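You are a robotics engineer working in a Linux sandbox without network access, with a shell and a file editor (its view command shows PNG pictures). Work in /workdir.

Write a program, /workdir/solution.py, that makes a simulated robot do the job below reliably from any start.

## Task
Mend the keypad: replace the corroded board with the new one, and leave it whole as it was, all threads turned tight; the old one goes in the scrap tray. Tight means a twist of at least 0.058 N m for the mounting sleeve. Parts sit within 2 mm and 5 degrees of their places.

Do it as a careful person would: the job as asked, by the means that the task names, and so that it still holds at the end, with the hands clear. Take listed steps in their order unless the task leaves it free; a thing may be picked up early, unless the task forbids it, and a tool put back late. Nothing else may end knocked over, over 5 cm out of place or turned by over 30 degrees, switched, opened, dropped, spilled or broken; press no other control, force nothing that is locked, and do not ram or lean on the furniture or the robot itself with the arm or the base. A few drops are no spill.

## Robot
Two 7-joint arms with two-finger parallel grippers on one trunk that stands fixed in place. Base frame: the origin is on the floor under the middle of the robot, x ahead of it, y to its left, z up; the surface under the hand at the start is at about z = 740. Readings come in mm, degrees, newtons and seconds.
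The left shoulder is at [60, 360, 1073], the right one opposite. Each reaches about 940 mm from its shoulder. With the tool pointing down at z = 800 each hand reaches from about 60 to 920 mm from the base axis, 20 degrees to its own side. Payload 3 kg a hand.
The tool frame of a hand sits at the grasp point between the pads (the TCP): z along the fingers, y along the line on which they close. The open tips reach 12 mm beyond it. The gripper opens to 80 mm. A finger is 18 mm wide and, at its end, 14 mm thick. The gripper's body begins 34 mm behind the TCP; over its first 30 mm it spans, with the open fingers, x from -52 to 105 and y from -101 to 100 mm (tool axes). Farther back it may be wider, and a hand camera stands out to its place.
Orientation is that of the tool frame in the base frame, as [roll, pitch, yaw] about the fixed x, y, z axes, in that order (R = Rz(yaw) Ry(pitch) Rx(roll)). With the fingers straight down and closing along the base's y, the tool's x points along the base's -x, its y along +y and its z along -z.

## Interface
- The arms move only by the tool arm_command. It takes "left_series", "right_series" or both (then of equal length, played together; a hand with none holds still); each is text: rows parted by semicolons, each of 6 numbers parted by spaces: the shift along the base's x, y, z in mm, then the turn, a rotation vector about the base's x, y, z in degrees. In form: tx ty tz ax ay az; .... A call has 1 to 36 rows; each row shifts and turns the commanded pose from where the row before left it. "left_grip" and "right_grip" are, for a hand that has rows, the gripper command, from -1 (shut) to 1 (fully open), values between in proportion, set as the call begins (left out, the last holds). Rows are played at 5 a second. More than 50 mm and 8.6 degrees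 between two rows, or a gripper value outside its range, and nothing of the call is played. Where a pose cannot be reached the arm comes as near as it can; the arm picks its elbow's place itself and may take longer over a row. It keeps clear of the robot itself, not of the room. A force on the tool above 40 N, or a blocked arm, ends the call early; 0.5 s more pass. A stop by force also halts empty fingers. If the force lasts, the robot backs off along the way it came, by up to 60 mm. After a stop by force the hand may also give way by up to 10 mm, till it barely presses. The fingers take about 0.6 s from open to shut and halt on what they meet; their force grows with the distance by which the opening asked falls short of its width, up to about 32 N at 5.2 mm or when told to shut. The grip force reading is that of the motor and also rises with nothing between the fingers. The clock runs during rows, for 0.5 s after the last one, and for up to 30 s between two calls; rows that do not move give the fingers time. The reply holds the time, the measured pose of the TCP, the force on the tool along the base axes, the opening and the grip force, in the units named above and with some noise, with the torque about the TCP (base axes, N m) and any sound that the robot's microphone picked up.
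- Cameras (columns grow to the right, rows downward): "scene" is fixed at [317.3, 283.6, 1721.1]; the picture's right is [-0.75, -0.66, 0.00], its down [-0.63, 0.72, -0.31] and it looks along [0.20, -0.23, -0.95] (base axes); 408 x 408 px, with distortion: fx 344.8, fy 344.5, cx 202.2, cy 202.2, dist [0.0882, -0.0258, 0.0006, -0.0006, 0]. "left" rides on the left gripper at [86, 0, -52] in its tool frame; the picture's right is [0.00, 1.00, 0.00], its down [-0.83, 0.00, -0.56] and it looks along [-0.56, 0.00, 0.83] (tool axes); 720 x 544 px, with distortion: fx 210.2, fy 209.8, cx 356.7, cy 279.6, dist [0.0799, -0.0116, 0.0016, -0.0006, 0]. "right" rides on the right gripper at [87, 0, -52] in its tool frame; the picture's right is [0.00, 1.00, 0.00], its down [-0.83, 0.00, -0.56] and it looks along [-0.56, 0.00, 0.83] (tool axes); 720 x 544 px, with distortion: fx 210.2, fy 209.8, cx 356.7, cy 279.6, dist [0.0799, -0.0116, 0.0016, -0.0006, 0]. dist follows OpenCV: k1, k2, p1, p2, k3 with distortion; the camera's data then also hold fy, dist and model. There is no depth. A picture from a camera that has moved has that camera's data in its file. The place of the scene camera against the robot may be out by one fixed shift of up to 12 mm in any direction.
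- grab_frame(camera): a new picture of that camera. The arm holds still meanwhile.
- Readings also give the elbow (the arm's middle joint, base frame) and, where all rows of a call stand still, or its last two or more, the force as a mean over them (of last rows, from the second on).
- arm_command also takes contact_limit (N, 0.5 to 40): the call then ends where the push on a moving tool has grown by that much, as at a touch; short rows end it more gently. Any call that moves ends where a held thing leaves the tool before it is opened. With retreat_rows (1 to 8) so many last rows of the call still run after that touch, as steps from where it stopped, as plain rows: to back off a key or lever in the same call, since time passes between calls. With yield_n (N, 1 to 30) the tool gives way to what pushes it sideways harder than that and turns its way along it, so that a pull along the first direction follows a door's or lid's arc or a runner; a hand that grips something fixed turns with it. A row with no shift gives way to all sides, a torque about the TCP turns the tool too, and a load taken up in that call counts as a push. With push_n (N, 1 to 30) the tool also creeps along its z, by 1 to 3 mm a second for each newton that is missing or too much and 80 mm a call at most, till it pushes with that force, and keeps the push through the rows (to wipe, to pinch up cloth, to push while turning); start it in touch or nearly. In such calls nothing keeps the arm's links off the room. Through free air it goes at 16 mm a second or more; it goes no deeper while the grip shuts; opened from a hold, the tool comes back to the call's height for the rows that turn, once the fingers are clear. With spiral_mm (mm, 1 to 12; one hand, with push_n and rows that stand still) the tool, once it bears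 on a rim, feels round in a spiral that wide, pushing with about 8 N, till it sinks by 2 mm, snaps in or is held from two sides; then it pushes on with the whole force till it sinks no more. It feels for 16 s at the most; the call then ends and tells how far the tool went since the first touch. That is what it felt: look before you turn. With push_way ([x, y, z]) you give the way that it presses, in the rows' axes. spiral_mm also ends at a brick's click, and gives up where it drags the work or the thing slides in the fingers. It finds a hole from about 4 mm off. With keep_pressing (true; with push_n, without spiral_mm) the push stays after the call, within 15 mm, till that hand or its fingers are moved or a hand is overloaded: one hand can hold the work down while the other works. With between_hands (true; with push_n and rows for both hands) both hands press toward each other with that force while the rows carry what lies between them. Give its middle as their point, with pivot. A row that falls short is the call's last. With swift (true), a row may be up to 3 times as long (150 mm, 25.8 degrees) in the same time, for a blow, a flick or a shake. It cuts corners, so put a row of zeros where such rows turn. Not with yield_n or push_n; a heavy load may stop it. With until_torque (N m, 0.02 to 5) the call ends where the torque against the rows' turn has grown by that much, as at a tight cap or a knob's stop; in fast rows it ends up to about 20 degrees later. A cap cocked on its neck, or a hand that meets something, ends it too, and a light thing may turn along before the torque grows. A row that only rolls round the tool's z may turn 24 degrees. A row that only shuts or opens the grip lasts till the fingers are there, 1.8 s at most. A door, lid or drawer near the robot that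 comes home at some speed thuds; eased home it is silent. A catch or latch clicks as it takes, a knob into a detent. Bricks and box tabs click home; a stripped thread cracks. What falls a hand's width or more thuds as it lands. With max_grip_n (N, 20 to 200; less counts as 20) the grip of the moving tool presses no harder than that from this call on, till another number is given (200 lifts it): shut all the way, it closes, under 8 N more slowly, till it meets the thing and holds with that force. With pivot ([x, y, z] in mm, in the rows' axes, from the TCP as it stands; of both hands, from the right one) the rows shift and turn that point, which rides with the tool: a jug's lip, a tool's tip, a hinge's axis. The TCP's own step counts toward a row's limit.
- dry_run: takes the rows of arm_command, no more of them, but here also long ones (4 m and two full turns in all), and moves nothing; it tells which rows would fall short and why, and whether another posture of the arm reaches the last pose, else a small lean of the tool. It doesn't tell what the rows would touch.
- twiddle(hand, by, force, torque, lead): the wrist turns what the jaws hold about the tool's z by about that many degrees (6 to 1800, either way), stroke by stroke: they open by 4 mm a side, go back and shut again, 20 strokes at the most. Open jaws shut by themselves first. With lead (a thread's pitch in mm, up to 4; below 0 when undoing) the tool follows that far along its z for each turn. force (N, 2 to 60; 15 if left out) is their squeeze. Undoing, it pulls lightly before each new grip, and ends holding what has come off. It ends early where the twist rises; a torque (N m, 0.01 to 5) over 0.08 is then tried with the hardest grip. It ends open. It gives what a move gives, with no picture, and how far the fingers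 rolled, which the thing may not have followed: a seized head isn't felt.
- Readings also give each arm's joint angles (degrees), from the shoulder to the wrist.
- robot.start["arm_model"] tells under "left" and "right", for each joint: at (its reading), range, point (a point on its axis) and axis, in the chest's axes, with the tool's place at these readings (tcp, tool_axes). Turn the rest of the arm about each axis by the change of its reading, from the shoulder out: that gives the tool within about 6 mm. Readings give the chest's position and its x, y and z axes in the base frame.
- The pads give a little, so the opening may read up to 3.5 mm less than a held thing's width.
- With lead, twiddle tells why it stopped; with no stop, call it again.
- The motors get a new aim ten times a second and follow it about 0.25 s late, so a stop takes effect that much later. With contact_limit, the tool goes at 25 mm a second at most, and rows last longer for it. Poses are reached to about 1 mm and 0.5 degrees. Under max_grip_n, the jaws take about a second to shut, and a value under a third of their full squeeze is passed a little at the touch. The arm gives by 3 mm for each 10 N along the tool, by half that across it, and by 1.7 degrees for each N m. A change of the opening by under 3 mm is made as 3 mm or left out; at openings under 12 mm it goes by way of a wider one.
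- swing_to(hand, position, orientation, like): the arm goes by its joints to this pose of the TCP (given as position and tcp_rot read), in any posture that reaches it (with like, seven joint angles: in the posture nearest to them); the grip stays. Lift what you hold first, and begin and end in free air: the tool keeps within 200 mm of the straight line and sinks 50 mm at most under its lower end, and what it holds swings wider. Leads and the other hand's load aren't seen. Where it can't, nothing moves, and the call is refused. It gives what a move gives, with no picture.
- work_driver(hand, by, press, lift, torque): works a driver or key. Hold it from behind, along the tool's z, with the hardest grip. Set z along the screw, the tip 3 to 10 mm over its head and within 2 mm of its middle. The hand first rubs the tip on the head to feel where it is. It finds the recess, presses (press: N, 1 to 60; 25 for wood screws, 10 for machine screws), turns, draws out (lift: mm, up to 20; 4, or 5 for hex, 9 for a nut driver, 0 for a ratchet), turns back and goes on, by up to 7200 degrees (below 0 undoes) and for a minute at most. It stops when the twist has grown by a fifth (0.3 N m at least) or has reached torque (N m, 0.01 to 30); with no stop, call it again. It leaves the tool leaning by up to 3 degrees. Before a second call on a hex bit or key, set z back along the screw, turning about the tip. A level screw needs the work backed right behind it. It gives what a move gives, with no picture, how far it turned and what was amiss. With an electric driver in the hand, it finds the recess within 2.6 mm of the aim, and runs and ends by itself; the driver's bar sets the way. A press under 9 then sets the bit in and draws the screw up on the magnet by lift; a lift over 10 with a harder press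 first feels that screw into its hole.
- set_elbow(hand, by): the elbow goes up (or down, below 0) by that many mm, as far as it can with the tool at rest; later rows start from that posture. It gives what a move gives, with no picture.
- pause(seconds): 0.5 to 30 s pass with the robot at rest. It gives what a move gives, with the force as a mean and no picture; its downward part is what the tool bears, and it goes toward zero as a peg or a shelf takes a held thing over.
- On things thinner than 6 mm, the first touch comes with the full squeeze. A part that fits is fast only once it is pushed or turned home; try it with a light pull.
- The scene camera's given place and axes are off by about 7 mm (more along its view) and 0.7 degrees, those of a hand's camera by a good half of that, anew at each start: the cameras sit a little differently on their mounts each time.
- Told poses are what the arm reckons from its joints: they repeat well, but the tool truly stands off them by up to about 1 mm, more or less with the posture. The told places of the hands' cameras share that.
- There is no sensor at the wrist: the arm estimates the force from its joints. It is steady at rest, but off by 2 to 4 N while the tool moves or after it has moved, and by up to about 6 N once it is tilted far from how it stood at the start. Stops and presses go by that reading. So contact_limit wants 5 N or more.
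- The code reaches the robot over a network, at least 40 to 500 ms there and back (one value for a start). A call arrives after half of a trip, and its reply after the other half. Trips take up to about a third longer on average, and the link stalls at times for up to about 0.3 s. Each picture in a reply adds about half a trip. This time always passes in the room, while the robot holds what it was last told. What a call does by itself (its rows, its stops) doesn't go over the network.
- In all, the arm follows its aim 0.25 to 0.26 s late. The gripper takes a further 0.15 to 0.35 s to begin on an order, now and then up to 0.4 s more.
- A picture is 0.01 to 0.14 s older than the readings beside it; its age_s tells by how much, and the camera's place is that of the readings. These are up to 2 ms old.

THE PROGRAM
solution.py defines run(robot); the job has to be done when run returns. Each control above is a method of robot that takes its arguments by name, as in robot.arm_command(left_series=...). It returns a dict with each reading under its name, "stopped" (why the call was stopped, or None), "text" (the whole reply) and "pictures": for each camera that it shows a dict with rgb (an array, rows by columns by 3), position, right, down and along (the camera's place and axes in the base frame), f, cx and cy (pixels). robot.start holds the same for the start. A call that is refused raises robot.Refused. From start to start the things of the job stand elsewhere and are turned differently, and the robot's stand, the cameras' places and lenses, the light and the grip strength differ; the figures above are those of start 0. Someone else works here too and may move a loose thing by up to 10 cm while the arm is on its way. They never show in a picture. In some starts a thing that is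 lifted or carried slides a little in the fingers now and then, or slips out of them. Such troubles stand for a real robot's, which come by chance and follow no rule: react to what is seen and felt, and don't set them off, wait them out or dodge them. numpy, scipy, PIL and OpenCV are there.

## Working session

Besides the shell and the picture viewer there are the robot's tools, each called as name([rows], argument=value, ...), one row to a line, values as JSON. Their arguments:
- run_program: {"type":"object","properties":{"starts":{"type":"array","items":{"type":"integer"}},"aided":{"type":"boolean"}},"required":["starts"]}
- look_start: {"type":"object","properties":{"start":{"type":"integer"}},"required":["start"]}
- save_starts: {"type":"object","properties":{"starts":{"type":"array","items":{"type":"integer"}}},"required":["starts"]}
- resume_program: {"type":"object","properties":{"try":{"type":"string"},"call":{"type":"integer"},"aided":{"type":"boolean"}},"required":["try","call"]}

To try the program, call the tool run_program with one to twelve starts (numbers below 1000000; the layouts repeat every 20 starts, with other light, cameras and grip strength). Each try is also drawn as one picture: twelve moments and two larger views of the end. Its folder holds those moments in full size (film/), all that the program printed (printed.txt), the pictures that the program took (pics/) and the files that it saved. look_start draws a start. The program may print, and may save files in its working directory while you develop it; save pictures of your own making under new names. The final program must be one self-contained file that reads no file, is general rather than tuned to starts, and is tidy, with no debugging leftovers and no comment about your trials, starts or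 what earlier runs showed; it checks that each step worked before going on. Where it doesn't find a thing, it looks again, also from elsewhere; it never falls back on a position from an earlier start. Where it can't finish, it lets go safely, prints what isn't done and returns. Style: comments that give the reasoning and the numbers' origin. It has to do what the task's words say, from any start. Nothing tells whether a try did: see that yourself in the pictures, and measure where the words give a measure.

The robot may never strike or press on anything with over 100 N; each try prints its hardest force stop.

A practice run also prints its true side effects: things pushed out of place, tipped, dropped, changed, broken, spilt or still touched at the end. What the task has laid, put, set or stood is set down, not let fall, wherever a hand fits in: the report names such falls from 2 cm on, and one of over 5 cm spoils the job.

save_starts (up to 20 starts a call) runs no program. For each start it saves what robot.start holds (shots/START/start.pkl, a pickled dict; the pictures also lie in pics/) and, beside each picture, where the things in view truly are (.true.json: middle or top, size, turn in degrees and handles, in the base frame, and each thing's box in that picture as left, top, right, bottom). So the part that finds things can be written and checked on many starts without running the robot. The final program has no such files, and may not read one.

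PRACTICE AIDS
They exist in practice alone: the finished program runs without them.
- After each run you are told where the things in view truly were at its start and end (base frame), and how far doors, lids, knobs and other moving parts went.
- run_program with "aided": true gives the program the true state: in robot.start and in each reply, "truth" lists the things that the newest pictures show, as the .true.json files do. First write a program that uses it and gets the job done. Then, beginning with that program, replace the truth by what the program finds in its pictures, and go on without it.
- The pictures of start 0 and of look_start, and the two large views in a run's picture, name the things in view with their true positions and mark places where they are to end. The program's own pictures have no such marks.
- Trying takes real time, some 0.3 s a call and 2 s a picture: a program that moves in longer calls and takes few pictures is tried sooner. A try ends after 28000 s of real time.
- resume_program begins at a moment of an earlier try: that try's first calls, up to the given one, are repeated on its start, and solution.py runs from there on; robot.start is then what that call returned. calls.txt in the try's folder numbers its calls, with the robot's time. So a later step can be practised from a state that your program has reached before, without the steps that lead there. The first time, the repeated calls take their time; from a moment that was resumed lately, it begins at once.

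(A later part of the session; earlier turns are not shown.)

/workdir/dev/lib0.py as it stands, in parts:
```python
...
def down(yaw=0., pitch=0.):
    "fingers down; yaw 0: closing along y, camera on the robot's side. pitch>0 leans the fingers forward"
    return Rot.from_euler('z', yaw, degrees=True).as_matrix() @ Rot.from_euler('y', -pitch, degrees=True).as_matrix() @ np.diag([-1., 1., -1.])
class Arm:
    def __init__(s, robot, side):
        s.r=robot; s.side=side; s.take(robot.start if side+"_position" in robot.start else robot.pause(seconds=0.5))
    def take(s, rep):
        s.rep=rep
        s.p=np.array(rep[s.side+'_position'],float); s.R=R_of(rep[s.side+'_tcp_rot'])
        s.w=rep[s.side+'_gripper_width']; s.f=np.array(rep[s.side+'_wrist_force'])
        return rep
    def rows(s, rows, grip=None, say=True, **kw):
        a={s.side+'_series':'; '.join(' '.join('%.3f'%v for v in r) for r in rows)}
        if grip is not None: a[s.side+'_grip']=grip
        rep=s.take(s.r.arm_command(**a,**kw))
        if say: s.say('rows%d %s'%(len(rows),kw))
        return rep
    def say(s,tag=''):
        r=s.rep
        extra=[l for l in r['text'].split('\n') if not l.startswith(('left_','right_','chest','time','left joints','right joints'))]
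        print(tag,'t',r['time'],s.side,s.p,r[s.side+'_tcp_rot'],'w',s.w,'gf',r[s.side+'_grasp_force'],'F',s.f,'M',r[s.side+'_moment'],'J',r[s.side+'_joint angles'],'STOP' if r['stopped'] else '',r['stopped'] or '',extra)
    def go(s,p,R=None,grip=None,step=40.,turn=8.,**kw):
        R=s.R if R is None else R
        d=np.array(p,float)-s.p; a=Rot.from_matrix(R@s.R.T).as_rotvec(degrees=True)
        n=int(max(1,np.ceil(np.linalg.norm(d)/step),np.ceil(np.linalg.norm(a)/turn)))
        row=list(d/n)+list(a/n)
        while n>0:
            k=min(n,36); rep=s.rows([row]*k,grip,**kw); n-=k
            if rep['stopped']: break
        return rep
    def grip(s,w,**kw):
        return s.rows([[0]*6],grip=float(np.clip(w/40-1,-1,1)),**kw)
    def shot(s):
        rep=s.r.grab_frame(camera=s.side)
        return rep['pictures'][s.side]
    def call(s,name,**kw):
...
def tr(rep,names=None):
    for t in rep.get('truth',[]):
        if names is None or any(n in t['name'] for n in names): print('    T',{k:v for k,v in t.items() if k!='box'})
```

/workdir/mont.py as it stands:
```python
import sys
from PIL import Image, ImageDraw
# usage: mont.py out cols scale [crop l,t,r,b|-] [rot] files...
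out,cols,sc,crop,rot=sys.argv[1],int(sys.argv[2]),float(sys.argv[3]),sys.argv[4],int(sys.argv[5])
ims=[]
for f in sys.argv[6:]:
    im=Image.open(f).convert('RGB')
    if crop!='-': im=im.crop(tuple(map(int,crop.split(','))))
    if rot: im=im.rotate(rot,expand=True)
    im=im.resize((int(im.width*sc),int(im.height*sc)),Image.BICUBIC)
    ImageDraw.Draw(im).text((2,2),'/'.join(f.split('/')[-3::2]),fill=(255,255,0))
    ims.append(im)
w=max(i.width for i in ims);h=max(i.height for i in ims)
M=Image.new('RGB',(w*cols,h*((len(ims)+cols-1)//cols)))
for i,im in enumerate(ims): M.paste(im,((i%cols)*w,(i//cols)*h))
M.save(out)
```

View /workdir/pics/a.png

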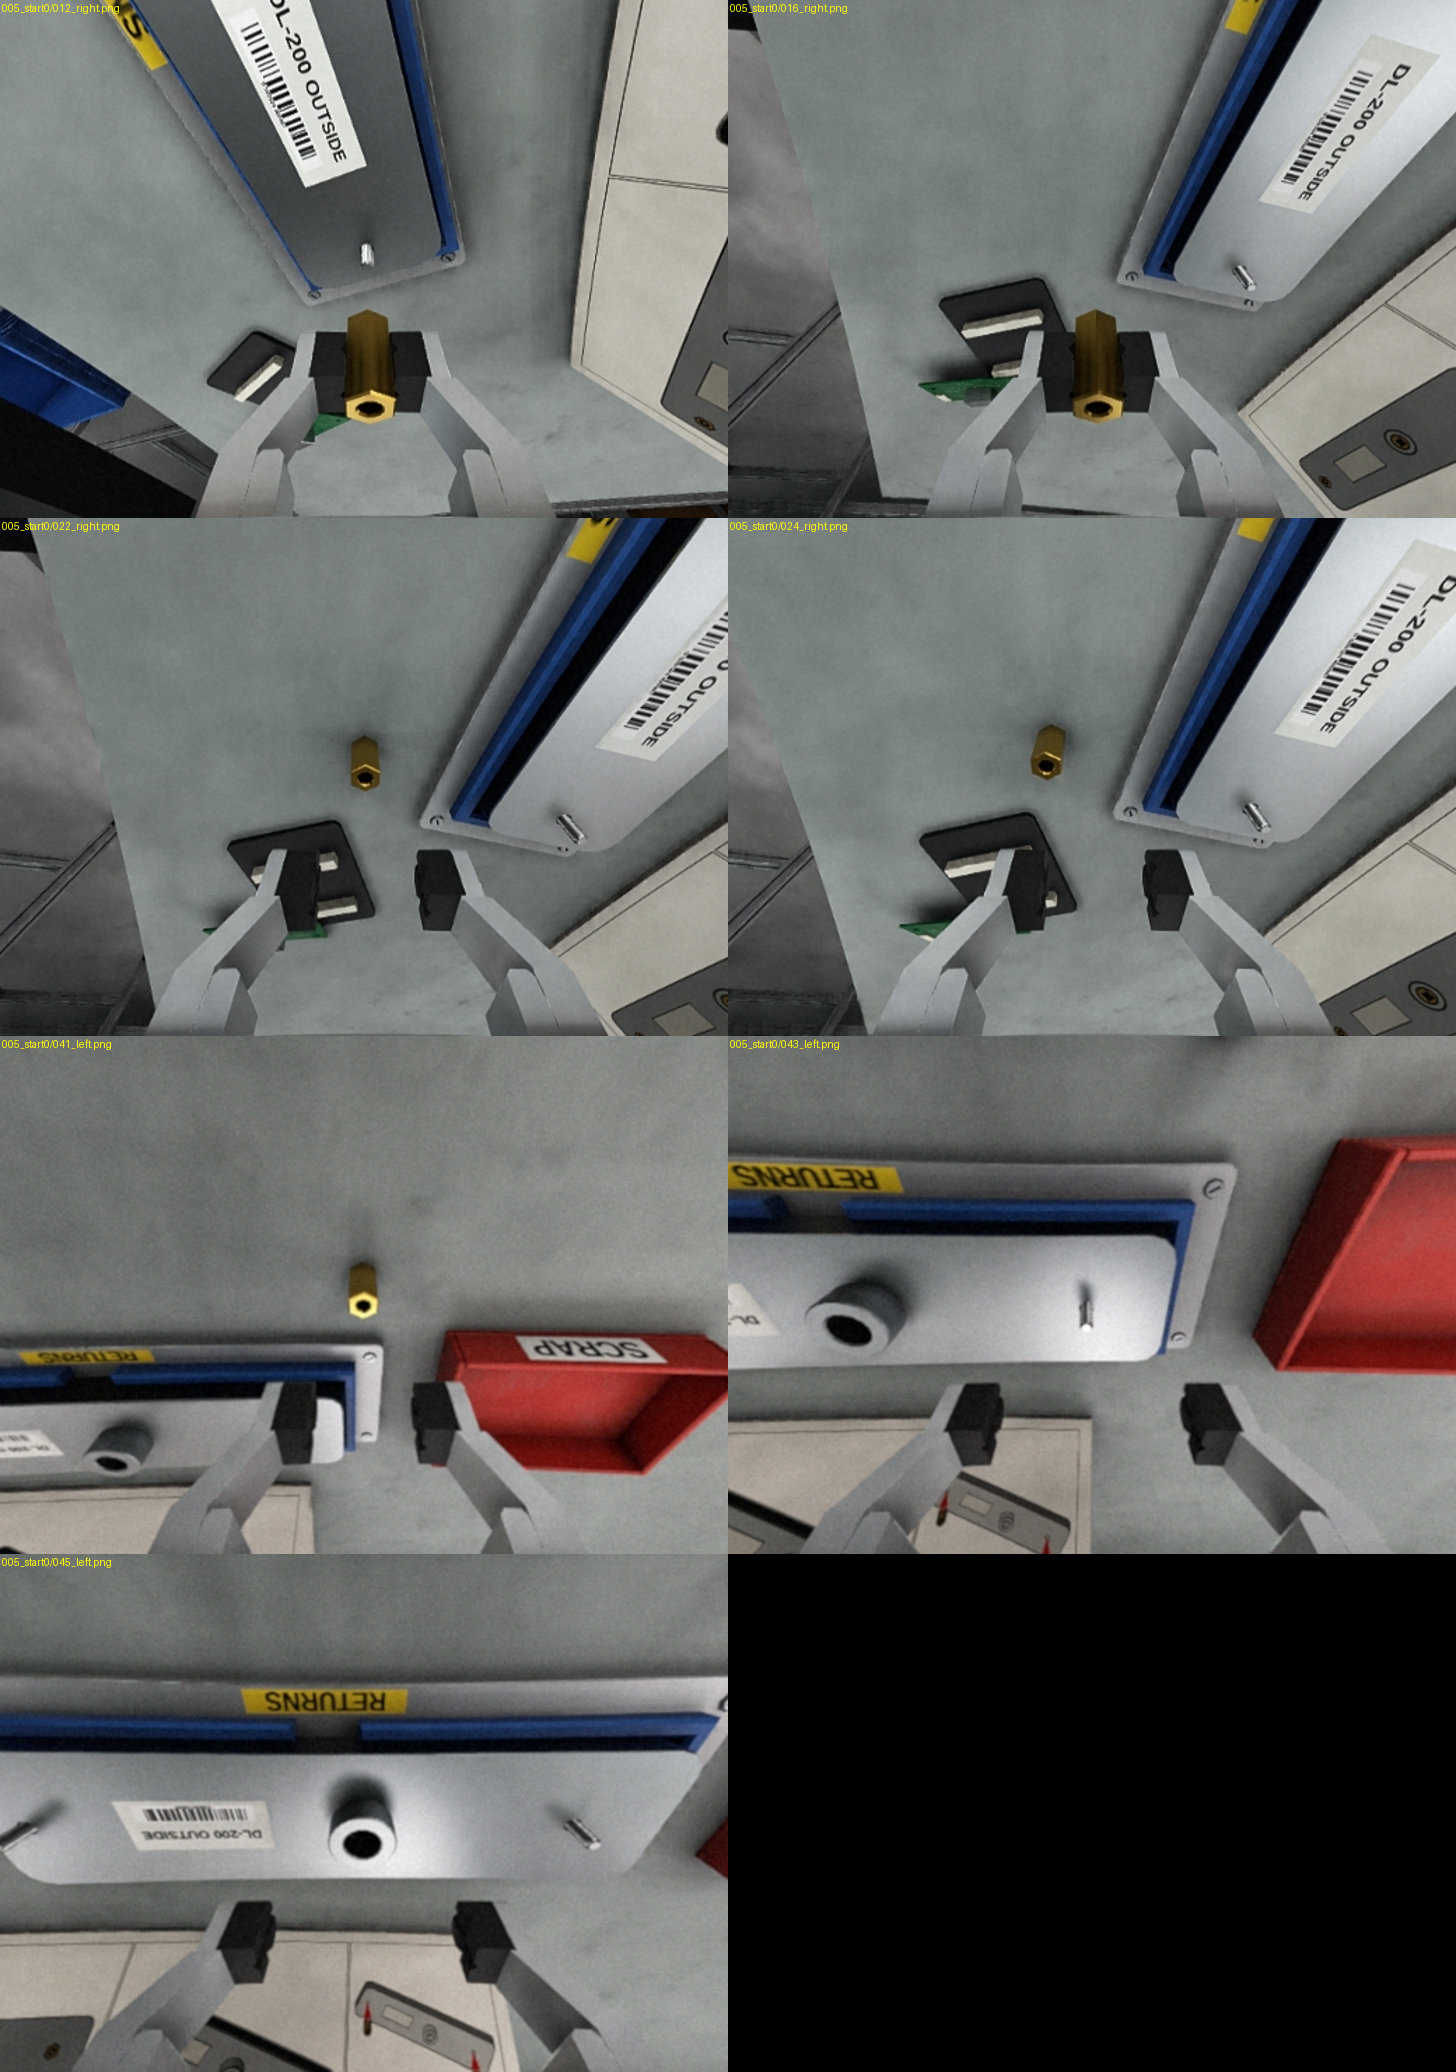

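```bash
cd /workdir; cat > geo.py <<'E'
import json, numpy as np, cv2
from PIL import Image
def load(path):
    path=path.replace('.png','').replace('.json','')
    j=json.load(open(path+'.json')); j['rgb']=np.array(Image.open(path+'.png').convert('RGB'))
    for k in('position','right','down','along','dist'): j[k]=np.array(j[k],float)
    return j
def Kof(c): return np.array([[c['f'],0,c['cx']],[0,c['fy'],c['cy']],[0,0,1.]])
def Rof(c): return np.array([c['right'],c['down'],c['along']]).T
def proj(c,P):
    q=(np.atleast_2d(P)-c['position'])@Rof(c); x,y=q[:,0]/q[:,2],q[:,1]/q[:,2]
    k1,k2,p1,p2,k3=c['dist']; r=x*x+y*y; g=1+k1*r+k2*r*r+k3*r**3
    return np.c_[c['f']*(x*g+2*p1*x*y+p2*(r+2*x*x))+c['cx'], c['fy']*(y*g+p1*(r+2*y*y)+2*p2*x*y)+c['cy']]
def ray(c,uv):
    n=cv2.undistortPointsIter(np.array(uv,float).reshape(-1,1,2),Kof(c),c['dist'],None,None,(3,50,1e-9)).reshape(-1,2)
    d=np.c_[n,np.ones(len(n))]@Rof(c).T
    return d/np.linalg.norm(d,axis=1)[:,None]
def atz(c,uv,z):
    d=ray(c,uv); return c['position']+d*((z-c['position'][2])/d[:,2])[:,None]
def tri(obs):
    A=np.zeros((3,3));b=np.zeros(3)
    for c,uv in obs:
        d=ray(c,uv)[0]; M=np.eye(3)-np.outer(d,d); A+=M; b+=M@c['position']
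    P=np.linalg.solve(A,b); return P,[np.round(proj(c,P)[0]-uv,1) for c,uv in obs]
def ortho(c,x0,x1,y0,y1,z,s=4,grid=10,R=None,o=None):
    "seen from the robot: up=+x, left=+y"
    xs=np.arange(x1,x0,-1/s); ys=np.arange(y1,y0,-1/s)
    X,Y=np.meshgrid(xs,ys,indexing='ij'); P=np.c_[X.ravel(),Y.ravel(),np.full(X.size,z)]
    if R is not None: P=P@R.T+o
    uv=proj(c,P).astype(np.float32).reshape(*X.shape,2)
    im=cv2.remap(c['rgb'],uv[...,0],uv[...,1],cv2.INTER_CUBIC)
    if grid:
        for x in np.arange(np.ceil(x0/grid)*grid,x1,grid):
            r=int(round((x1-x)*s)); cv2.line(im,(0,r),(8,r),(255,255,0),1); cv2.putText(im,'%d'%x,(10,r+4),0,0.35,(255,255,0),1)
            for y in np.arange(np.ceil(y0/grid)*grid,y1,grid): cv2.circle(im,(int(round((y1-y)*s)),r),1,(255,0,255),-1)
        for y in np.arange(np.ceil(y0/grid)*grid,y1,grid):
            k=int(round((y1-y)*s)); cv2.line(im,(k,0),(k,8),(255,255,0),1); cv2.putText(im,'%d'%y,(k-10,20),0,0.35,(255,255,0),1)
    return im
def save(name,ims,cols=1):
    h=max(i.shape[0] for i in ims);w=max(i.shape[1] for i in ims)
    M=np.zeros((h*((len(ims)+cols-1)//cols),w*cols,3),np.uint8)
    for k,i in enumerate(ims): M[(k//cols)*h:(k//cols)*h+i.shape[0],(k%cols)*w:(k%cols)*w+i.shape[1]]=i
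    Image.fromarray(M).save(name)
E
python3 -c "
from geo import *
P='runs/002_start0/pics/'
a=load(P+'021_right');b=load(P+'031_right')
save('pics/a.png',[ortho(a,590,700,-80,280,784,5),ortho(a,590,700,-80,280,770,5),ortho(load('runs/005_start0/pics/045_left'),590,700,-80,280,770,5)])
"
```

```text
(no output)
```

View /workdir/pics/a.png

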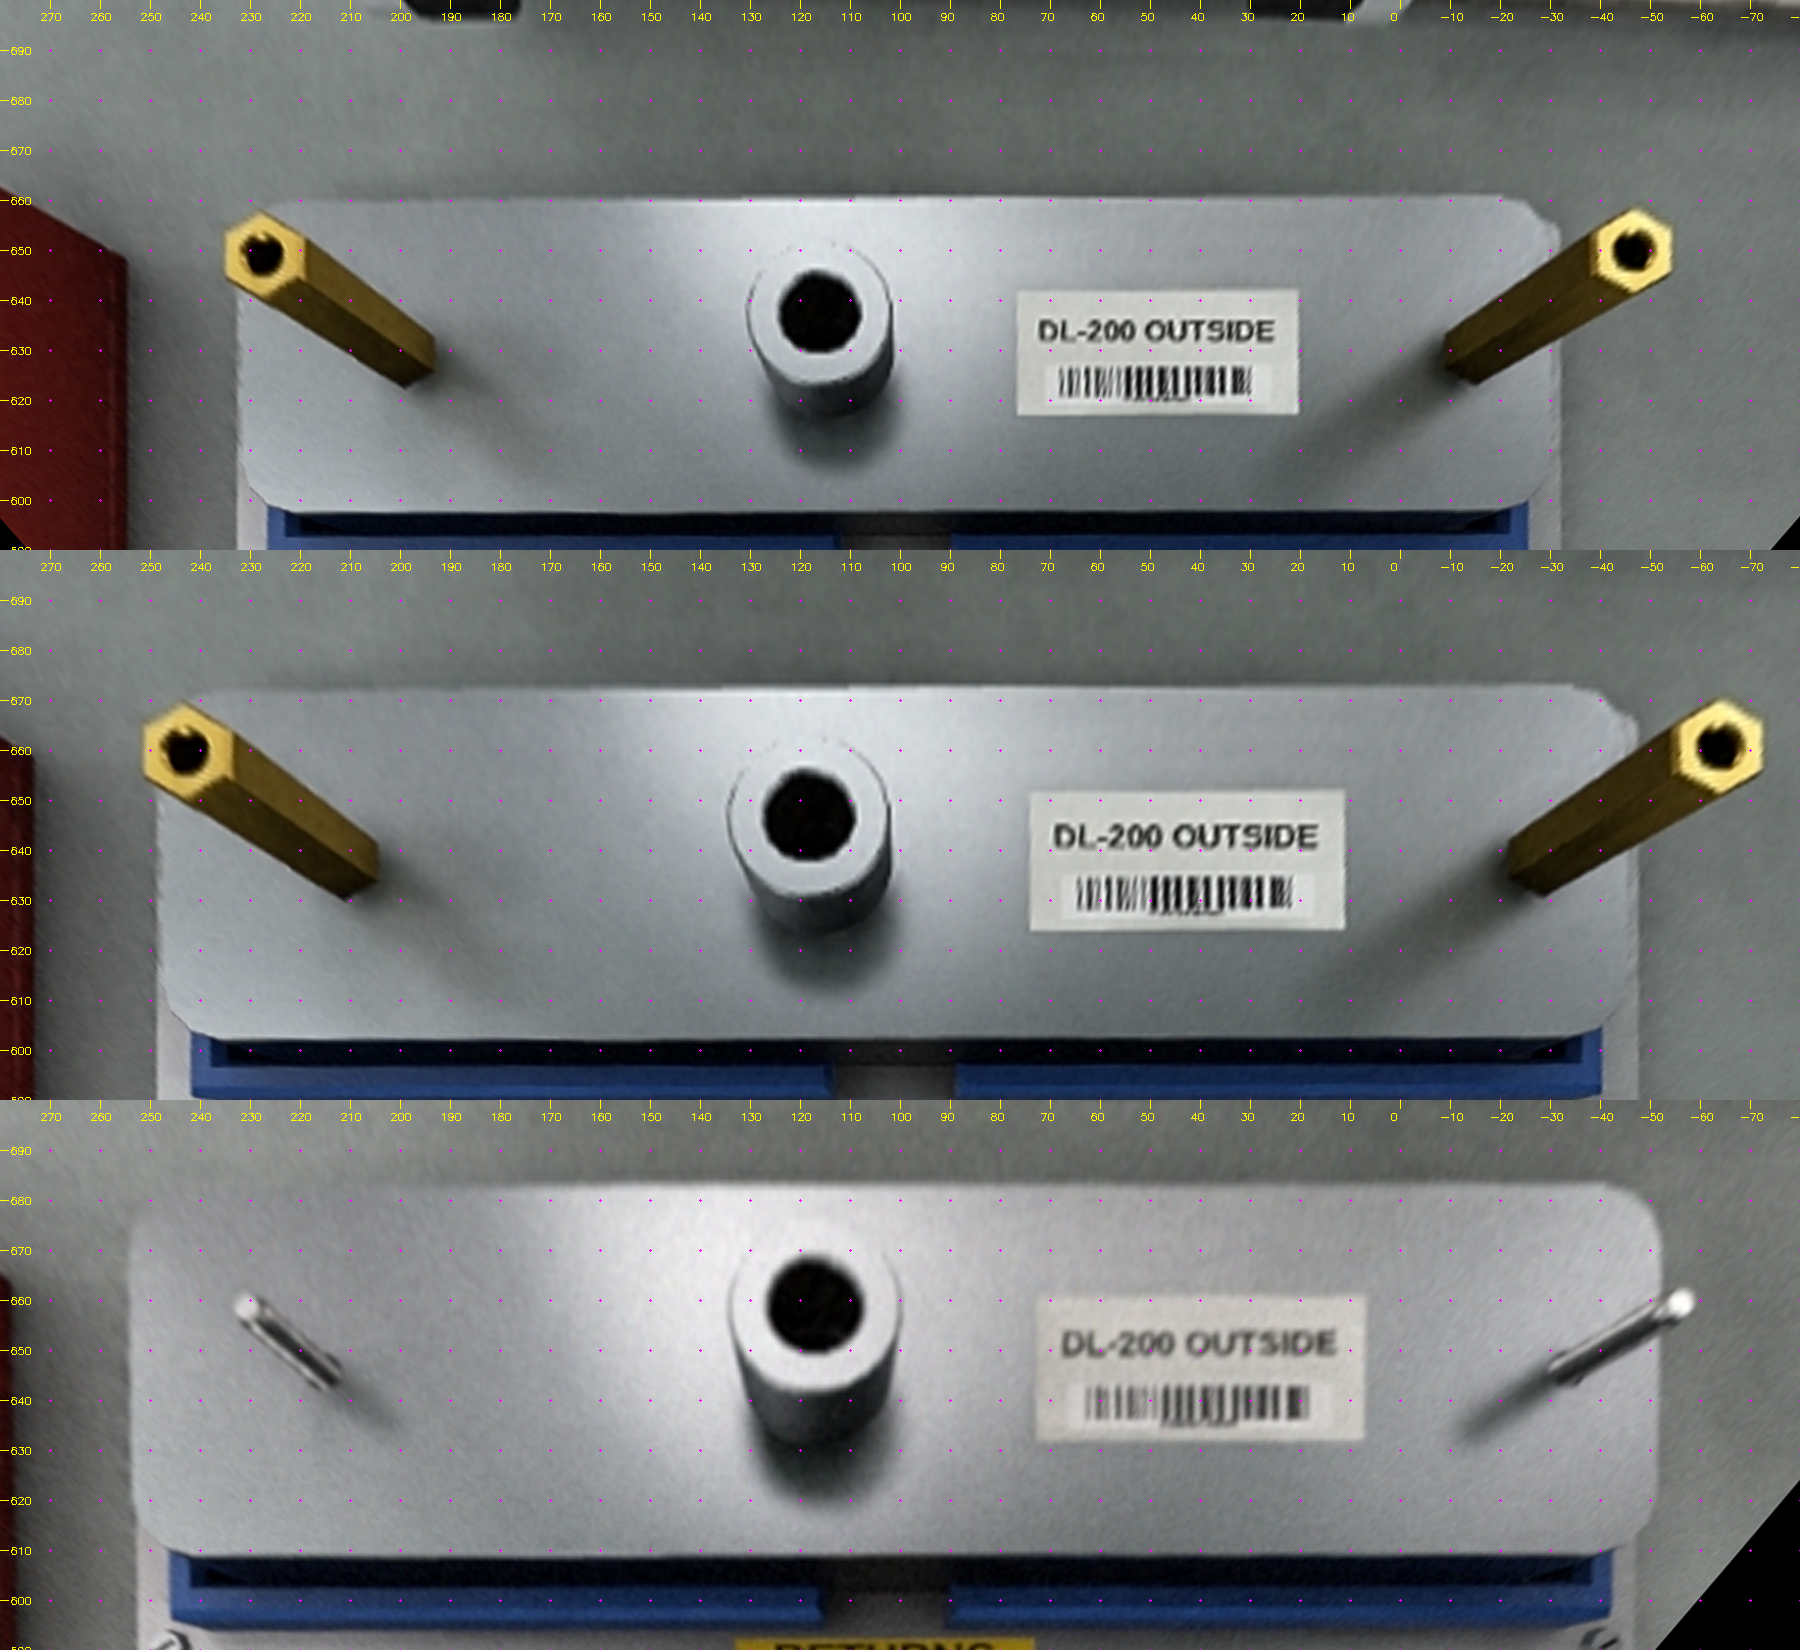

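```bash
cd /workdir; python3 - <<'E'
s=open('dev/lib0.py').read()
s=s.replace('''        rep=s.r.grab_frame(camera=s.side)
        return''','''        rep=s.r.grab_frame(camera=s.side); s.last=rep
        return''')
s=s.replace('''    def go(s,p,R=None''','''    def yaw(s):
        j=s.rep[s.side+'_joint angles']; sy=360 if s.side=='left' else -360
        az=np.degrees(np.arctan2(s.p[1]-sy,s.p[0]-60)); g=az+(j[6] if s.side=='left' else -j[6])
        y=np.degrees(np.arctan2(-s.R[0,1],s.R[1,1]))
        return y+360*np.round((g-y)/360)
    def unwind(s,yaw=0):
        d=yaw-s.yaw(); n=int(np.ceil(abs(d)/20))
        if n: s.rows([[0,0,0,0,0,d/n]]*n)
    def go(s,p,R=None''')
s=s.replace("r['stopped'] or '',extra)","'',[e[:150] for e in extra])")
open('dev/lib0.py','w').write(s)
E
cat > dev/e4.py <<'E'
def run(robot):
    R=Arm(robot,'right'); L=Arm(robot,'left')
    R.unwind(0); R.go([500,-300,950],down(0)); L.take(R.rep)
    L.go([645,115.5,783.5],down(0),step=15)
    L.grip(0); L.shot()
    L.go([645,115.5,830],step=6); L.shot(); tr(L.last)
    L.go([460,115,830]); L.go([460,115,770]); L.shot();L.go([460,115,750],contact_limit=6,step=3)
    L.grip(60); L.go([460,115,830]); L.shot(); tr(L.last,['plate'])
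    L.go([645,212,830],grip=1); L.shot()
    L.go([645,115,830]); L.shot()
    L.go([500,400,950]); R.take(L.rep)
    R.go([645,40,900],down(0),grip=1)
    R.go([645,40,820]); R.shot(); tr(R.last)
    R.go([700,40,830]); R.shot()
    R.go([645,40,820],down(45)); R.shot()
    R.go([645,40,820],down(90)); R.shot()
    R.go([645,40,820],down(0));
    R.go([645,40,820],down(-45)); R.shot()
    R.go([645,40,820],down(-90)); R.shot()
    R.go([645,40,820],down(0));
E
cat dev/lib0.py dev/e4.py > solution.py
```

```text
(no output)
```

resume_program(try="005_start0", call=35, aided=true)

```text
start 0: the program ran to its end; ended at 275 s after 34 calls; force stops 0; side effects: none; picture: runs/006_start0/film.png
truly, at the start (base frame, mm): new board middle [510.0, -223.0, 753.0], turned -160.0 degrees; panel back plate middle [645.0, 100.0, 776.0], turned -90.0 degrees; mounting sleeve middle [645.0, 212.0, 784.0], turned -90.0 degrees; mounting sleeve middle [645.0, -32.0, 784.0], turned -90.0 degrees; scrap tray top [635.0, 390.0, 743.0], turned -90.0 degrees; spares rest middle [530.0, -155.0, 746.0], turned -60.0 degrees; keypad leaflet middle [857.0, 2.0, 873.0], turned -93.0 degrees; scrap tray middle [635.0, 390.0, 754.0], turned -90.0 degrees; returned keypad panel middle [645.0, 100.0, 766.0], turned -90.0 degrees
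truly, at the end (base frame, mm): panel back plate middle [460.0, 101.0, 748.0], turned -90.0 degrees; board retainer middle [645.0, 31.0, 762.0], turned -90.0 degrees; mounting sleeve middle [539.0, 262.0, 755.0], turned 91.0 degrees; mounting sleeve middle [541.0, -33.0, 755.0], turned 15.0 degrees; corroded board middle [645.0, 31.0, 761.0], turned -90.0 degrees; scrap tray top [635.0, 390.0, 743.0], turned -90.0 degrees; returned keypad panel middle [645.0, 101.0, 766.0], turned -90.0 degrees; keypad leaflet middle [857.0, 2.0, 873.0], turned -93.0 degrees; spares rest middle [530.0, -155.0, 746.0], turned -60.0 degrees; scrap tray middle [635.0, 390.0, 754.0], turned -90.0 degrees
0, 101.0, 748.0], 'size': [300.0, 72.0, 16.0], 'yaw': -90.0, 'tilt': 0, 'foot_top_z': [740.0, 756.0]}
    T {'name': 'board retainer', 'centre': [645.0, 31.0, 762.0], 'size': [92.0, 54.0, 11.0], 'yaw': -90.0, 'tilt': 0, 'foot_top_z': [757.0, 768.0]}
    T {'name': 'mounting sleeve', 'centre': [539.0, 262.0, 755.0], 'size': [14.0, 16.0, 30.0], 'yaw': 91.0, 'tilt': 0, 'foot_top_z': [740.0, 770.0]}
    T {'name': 'mounting sleeve', 'centre': [541.0, -33.0, 755.0], 'size': [14.0, 16.0, 30.0], 'yaw': 15.0, 'tilt': 0, 'foot_top_z': [740.0, 770.0]}
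    T {'name': 'corroded board', 'centre': [645.0, 31.0, 761.0], 'size': [90.0, 52.0, 12.0], 'yaw': -90.0, 'tilt': 0, 'foot_top_z': [755.0, 767.0]}
    T {'name': 'returned keypad panel', 'centre': [645.0, 101.0, 766.0], 'size': [300.0, 72.0, 36.0], 'yaw': -90.0, 'tilt': 0, 'foot_top_z': [748.0, 784.0]}
    T {'name': 'keypad leaflet', 'centre': [857.0, 2.0, 873.0], 'size': [420.0, 193.0, 265.0], 'yaw': -93.0, 'tilt': 0, 'foot_top_z': [740.0, 1005.0]}
    T {'name': 'spares rest', 'centre': [530.0, -155.0, 746.0], 'size': [110.0, 80.0, 13.0], 'yaw': -60.0, 'tilt': 0, 'foot_top_z': [740.0, 753.0]}
    T {'name': 'scrap tray', 'centre': [635.0, 390.0, 754.0], 'size': [150.0, 110.0, 28.0], 'yaw': -90.0, 'tilt': 0, 'foot_top_z': [740.0, 768.0]}
rows2 {} t 259.7 right [699.1  39.2 829.6] [-179.9, -0.1, -179.9] w 80.1 gf 0.0 F [-1.8  0.1 -0.2] M [-0.11, -0.19, 0.08] J [-4.4, 77.4, 66.8, 66.8, -68.6, 74.7, 56.8]   []
rows6 {} t 261.8 right [646.3  40.1 820.7] [-179.9, 0.3, -135.1] w 80.1 gf 0.1 F [-0.4 -0.4  0.2] M [-0.04, 0.01, -0.02] J [-11.9, 76.9, 70.4, 82.4, -74.0, 72.7, 20.9]   []
rows6 {} t 263.8 right [644.5  40.  819.6] [179.8, 0.1, -89.8] w 80.1 gf 0.0 F [-2.3 -0.4  0.8] M [-0.01, -0.15, 0.08] J [-12.4, 78.1, 71.7, 82.4, -75.1, 73.9, -24.2]   []
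rows12 {} t 267.1 right [645.   40.  819.6] [179.8, -0.3, 179.4] w 80.1 gf 0.0 F [-2.1 -0.4 -0.1] M [-0.02, -0.21, 0.08] J [-11.1, 74.9, 68.0, 82.4, -70.8, 71.1, 65.7]   []
rows6 {} t 269.0 right [645.   39.7 820.2] [-179.9, 0.2, 135.4] w 80.1 gf 0.0 F [-2.7 -0.6 -0.7] M [0.03, -0.27, 0.07] J [-10.0, 72.4, 65.3, 82.7, -68.1, 69.3, 109.3]   []
rows6 {} t 271.1 right [646.   40.5 822. ] [-179.8, -0.5, 90.0] w 80.1 gf 0.0 F [-0.4 -1.1  0.4] M [0.01, 0.08, -0.05] J [42.3, 46.8, -9.8, 86.8, 10.5, 47.2, 118.4]   []
rows12 {} t 274.5 right [643.4  40.8 817.1] [179.9, 0.5, -179.7] w 80.1 gf 0.0 F [-0.8 -0.8 -1.2] M [0.0, -0.08, 0.11] J [31.7, 46.3, 3.4, 87.9, -3.6, 45.4, 36.3]   []
```

```bash
cd /workdir; grep -h " T " runs/006*/printed.txt | cut -c1-200;  P=runs/006_start0/pics; ls $P/*.png; python3 mont.py pics/a.png 2 1.6 100,60,620,400 0 $(ls $P/*_right.png); python3 mont.py pics/b.png 2 1.3 0,60,720,440 0 $(ls $P/*_left.png)
```

```text
    T {'name': 'new board', 'centre': [510.0, -223.0, 753.0], 'size': [90.0, 52.0, 12.0], 'yaw': -160.0, 'tilt': 16, 'foot_top_z': [740.0, 766.0]}
    T {'name': 'panel back plate', 'centre': [646.0, 101.0, 823.0], 'size': [300.0, 72.0, 16.0], 'yaw': -90.0, 'tilt': 0, 'foot_top_z': [815.0, 831.0]}
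    T {'name': 'board retainer', 'centre': [645.0, 31.0, 762.0], 'size': [92.0, 54.0, 11.0], 'yaw': -90.0, 'tilt': 0, 'foot_top_z': [757.0, 768.0]}
    T {'name': 'mounting sleeve', 'centre': [539.0, 262.0, 755.0], 'size': [14.0, 16.0, 30.0], 'yaw': 91.0, 'tilt': 0, 'foot_top_z': [740.0, 770.0]}
    T {'name': 'mounting sleeve', 'centre': [541.0, -33.0, 755.0], 'size': [14.0, 16.0, 30.0], 'yaw': 15.0, 'tilt': 0, 'foot_top_z': [740.0, 770.0]}
    T {'name': 'corroded board', 'centre': [645.0, 31.0, 761.0], 'size': [90.0, 52.0, 12.0], 'yaw': -90.0, 'tilt': 0, 'foot_top_z': [755.0, 767.0]}
    T {'name': 'returned keypad panel', 'centre': [645.0, 101.0, 766.0], 'size': [300.0, 72.0, 36.0], 'yaw': -90.0, 'tilt': 0, 'foot_top_z': [748.0, 784.0]}
    T {'name': 'keypad leaflet', 'centre': [857.0, 2.0, 873.0], 'size': [420.0, 193.0, 265.0], 'yaw': -93.0, 'tilt': 0, 'foot_top_z': [740.0, 1005.0]}
    T {'name': 'spares rest', 'centre': [530.0, -155.0, 746.0], 'size': [110.0, 80.0, 13.0], 'yaw': -60.0, 'tilt': 0, 'foot_top_z': [740.0, 753.0]}
    T {'name': 'scrap tray', 'centre': [635.0, 390.0, 754.0], 'size': [150.0, 110.0, 28.0], 'yaw': -90.0, 'tilt': 0, 'foot_top_z': [740.0, 768.0]}
    T {'name': 'panel back plate', 'centre': [460.0, 101.0, 748.0], 'size': [300.0, 72.0, 16.0], 'yaw': -90.0, 'tilt': 0, 'foot_top_z': [740.0, 756.0]}
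    T {'name': 'new board', 'centre': [510.0, -223.0, 753.0], 'size': [90.0, 52.0, 12.0], 'yaw': -160.0, 'tilt': 16, 'foot_top_z': [740.0, 766.0]}
    T {'name': 'panel back plate', 'centre': [460.0, 101.0, 748.0], 'size': [300.0, 72.0, 16.0], 'yaw': -90.0, 'tilt': 0, 'foot_top_z': [740.0, 756.0]}
    T {'name': 'board retainer', 'centre': [645.0, 31.0, 762.0], 'size': [92.0, 54.0, 11.0], 'yaw': -90.0, 'tilt': 0, 'foot_top_z': [757.0, 768.0]}
    T {'name': 'mounting sleeve', 'centre': [539.0, 262.0, 755.0], 'size': [14.0, 16.0, 30.0], 'yaw': 91.0, 'tilt': 0, 'foot_top_z': [740.0, 770.0]}
    T {'name': 'mounting sleeve', 'centre': [541.0, -33.0, 755.0], 'size': [14.0, 16.0, 30.0], 'yaw': 15.0, 'tilt': 0, 'foot_top_z': [740.0, 770.0]}
    T {'name': 'corroded board', 'centre': [645.0, 31.0, 761.0], 'size': [90.0, 52.0, 12.0], 'yaw': -90.0, 'tilt': 0, 'foot_top_z': [755.0, 767.0]}
    T {'name': 'returned keypad panel', 'centre': [645.0, 101.0, 766.0], 'size': [300.0, 72.0, 36.0], 'yaw': -90.0, 'tilt': 0, 'foot_top_z': [748.0, 784.0]}
    T {'name': 'keypad leaflet', 'centre': [857.0, 2.0, 873.0], 'size': [420.0, 193.0, 265.0], 'yaw': -93.0, 'tilt': 0, 'foot_top_z': [740.0, 1005.0]}
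    T {'name': 'spares rest', 'centre': [530.0, -155.0, 746.0], 'size': [110.0, 80.0, 13.0], 'yaw': -60.0, 'tilt': 0, 'foot_top_z': [740.0, 753.0]}
    T {'name': 'scrap tray', 'centre': [635.0, 390.0, 754.0], 'size': [150.0, 110.0, 28.0], 'yaw': -90.0, 'tilt': 0, 'foot_top_z': [740.0, 768.0]}
runs/006_start0/pics/052_left.png
runs/006_start0/pics/054_left.png
runs/006_start0/pics/057_left.png
runs/006_start0/pics/061_left.png
runs/006_start0/pics/064_left.png
runs/006_start0/pics/066_left.png
runs/006_start0/pics/070_right.png
runs/006_start0/pics/072_right.png
runs/006_start0/pics/074_right.png
runs/006_start0/pics/077_right.png
runs/006_start0/pics/080_right.png
runs/006_start0/pics/082_right.png
```

```bash
cd /workdir; ls -ld --time-style=full-iso runs/* runs/*/solution.py dev/*; ls -l --time-style=full-iso runs/006_start0/pics | head -8
```

```text
-rw-r--r-- 1 agent agent  976 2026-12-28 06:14:33.733773749 +0000 dev/e1.py
-rw-r--r-- 1 agent agent  360 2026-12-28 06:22:25.829760261 +0000 dev/e2.py
-rw-r--r-- 1 agent agent 1030 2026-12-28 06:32:42.010868143 +0000 dev/e3.py
-rw-r--r-- 1 agent agent  876 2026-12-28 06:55:02.773831786 +0000 dev/e4.py
-rw-r--r-- 1 agent agent 2845 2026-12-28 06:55:02.771208117 +0000 dev/lib0.py
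drwxr-xr-x 4 agent agent 4096 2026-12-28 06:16:59.841748347 +0000 runs/002_start0
-rw-r--r-- 1 agent agent 3023 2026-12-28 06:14:57.553545509 +0000 runs/002_start0/solution.py
drwxr-xr-x 4 agent agent 4096 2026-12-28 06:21:04.345757283 +0000 runs/003_start0
-rw-r--r-- 1 agent agent 2701 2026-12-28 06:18:11.516340018 +0000 runs/003_start0/solution.py
drwxr-xr-x 4 agent agent 4096 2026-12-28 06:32:27.745782261 +0000 runs/004_start0
-rw-r--r-- 1 agent agent 2726 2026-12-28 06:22:47.992701069 +0000 runs/004_start0/solution.py
drwxr-xr-x 4 agent agent 4096 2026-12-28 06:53:36.497828633 +0000 runs/005_start0
-rw-r--r-- 1 agent agent 3396 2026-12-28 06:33:14.092393311 +0000 runs/005_start0/solution.py
drwxr-xr-x 4 agent agent 4096 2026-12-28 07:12:05.069869150 +0000 runs/006_start0
-rw-r--r-- 1 agent agent 3721 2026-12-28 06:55:18.485239211 +0000 runs/006_start0/solution.py
total 6928
-rw-r--r-- 1 agent agent    272 1970-01-01 00:00:00.000000000 +0000 052_left.json
-rw-r--r-- 1 agent agent 589747 1970-01-01 00:00:00.000000000 +0000 052_left.png
-rw-r--r-- 1 agent agent    271 1970-01-01 00:00:00.000000000 +0000 054_left.json
-rw-r--r-- 1 agent agent 600823 1970-01-01 00:00:00.000000000 +0000 054_left.png
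-rw-r--r-- 1 agent agent    273 1970-01-01 00:00:00.000000000 +0000 057_left.json
-rw-r--r-- 1 agent agent 594760 1970-01-01 00:00:00.000000000 +0000 057_left.png
-rw-r--r-- 1 agent agent    267 1970-01-01 00:00:00.000000000 +0000 061_left.json
```

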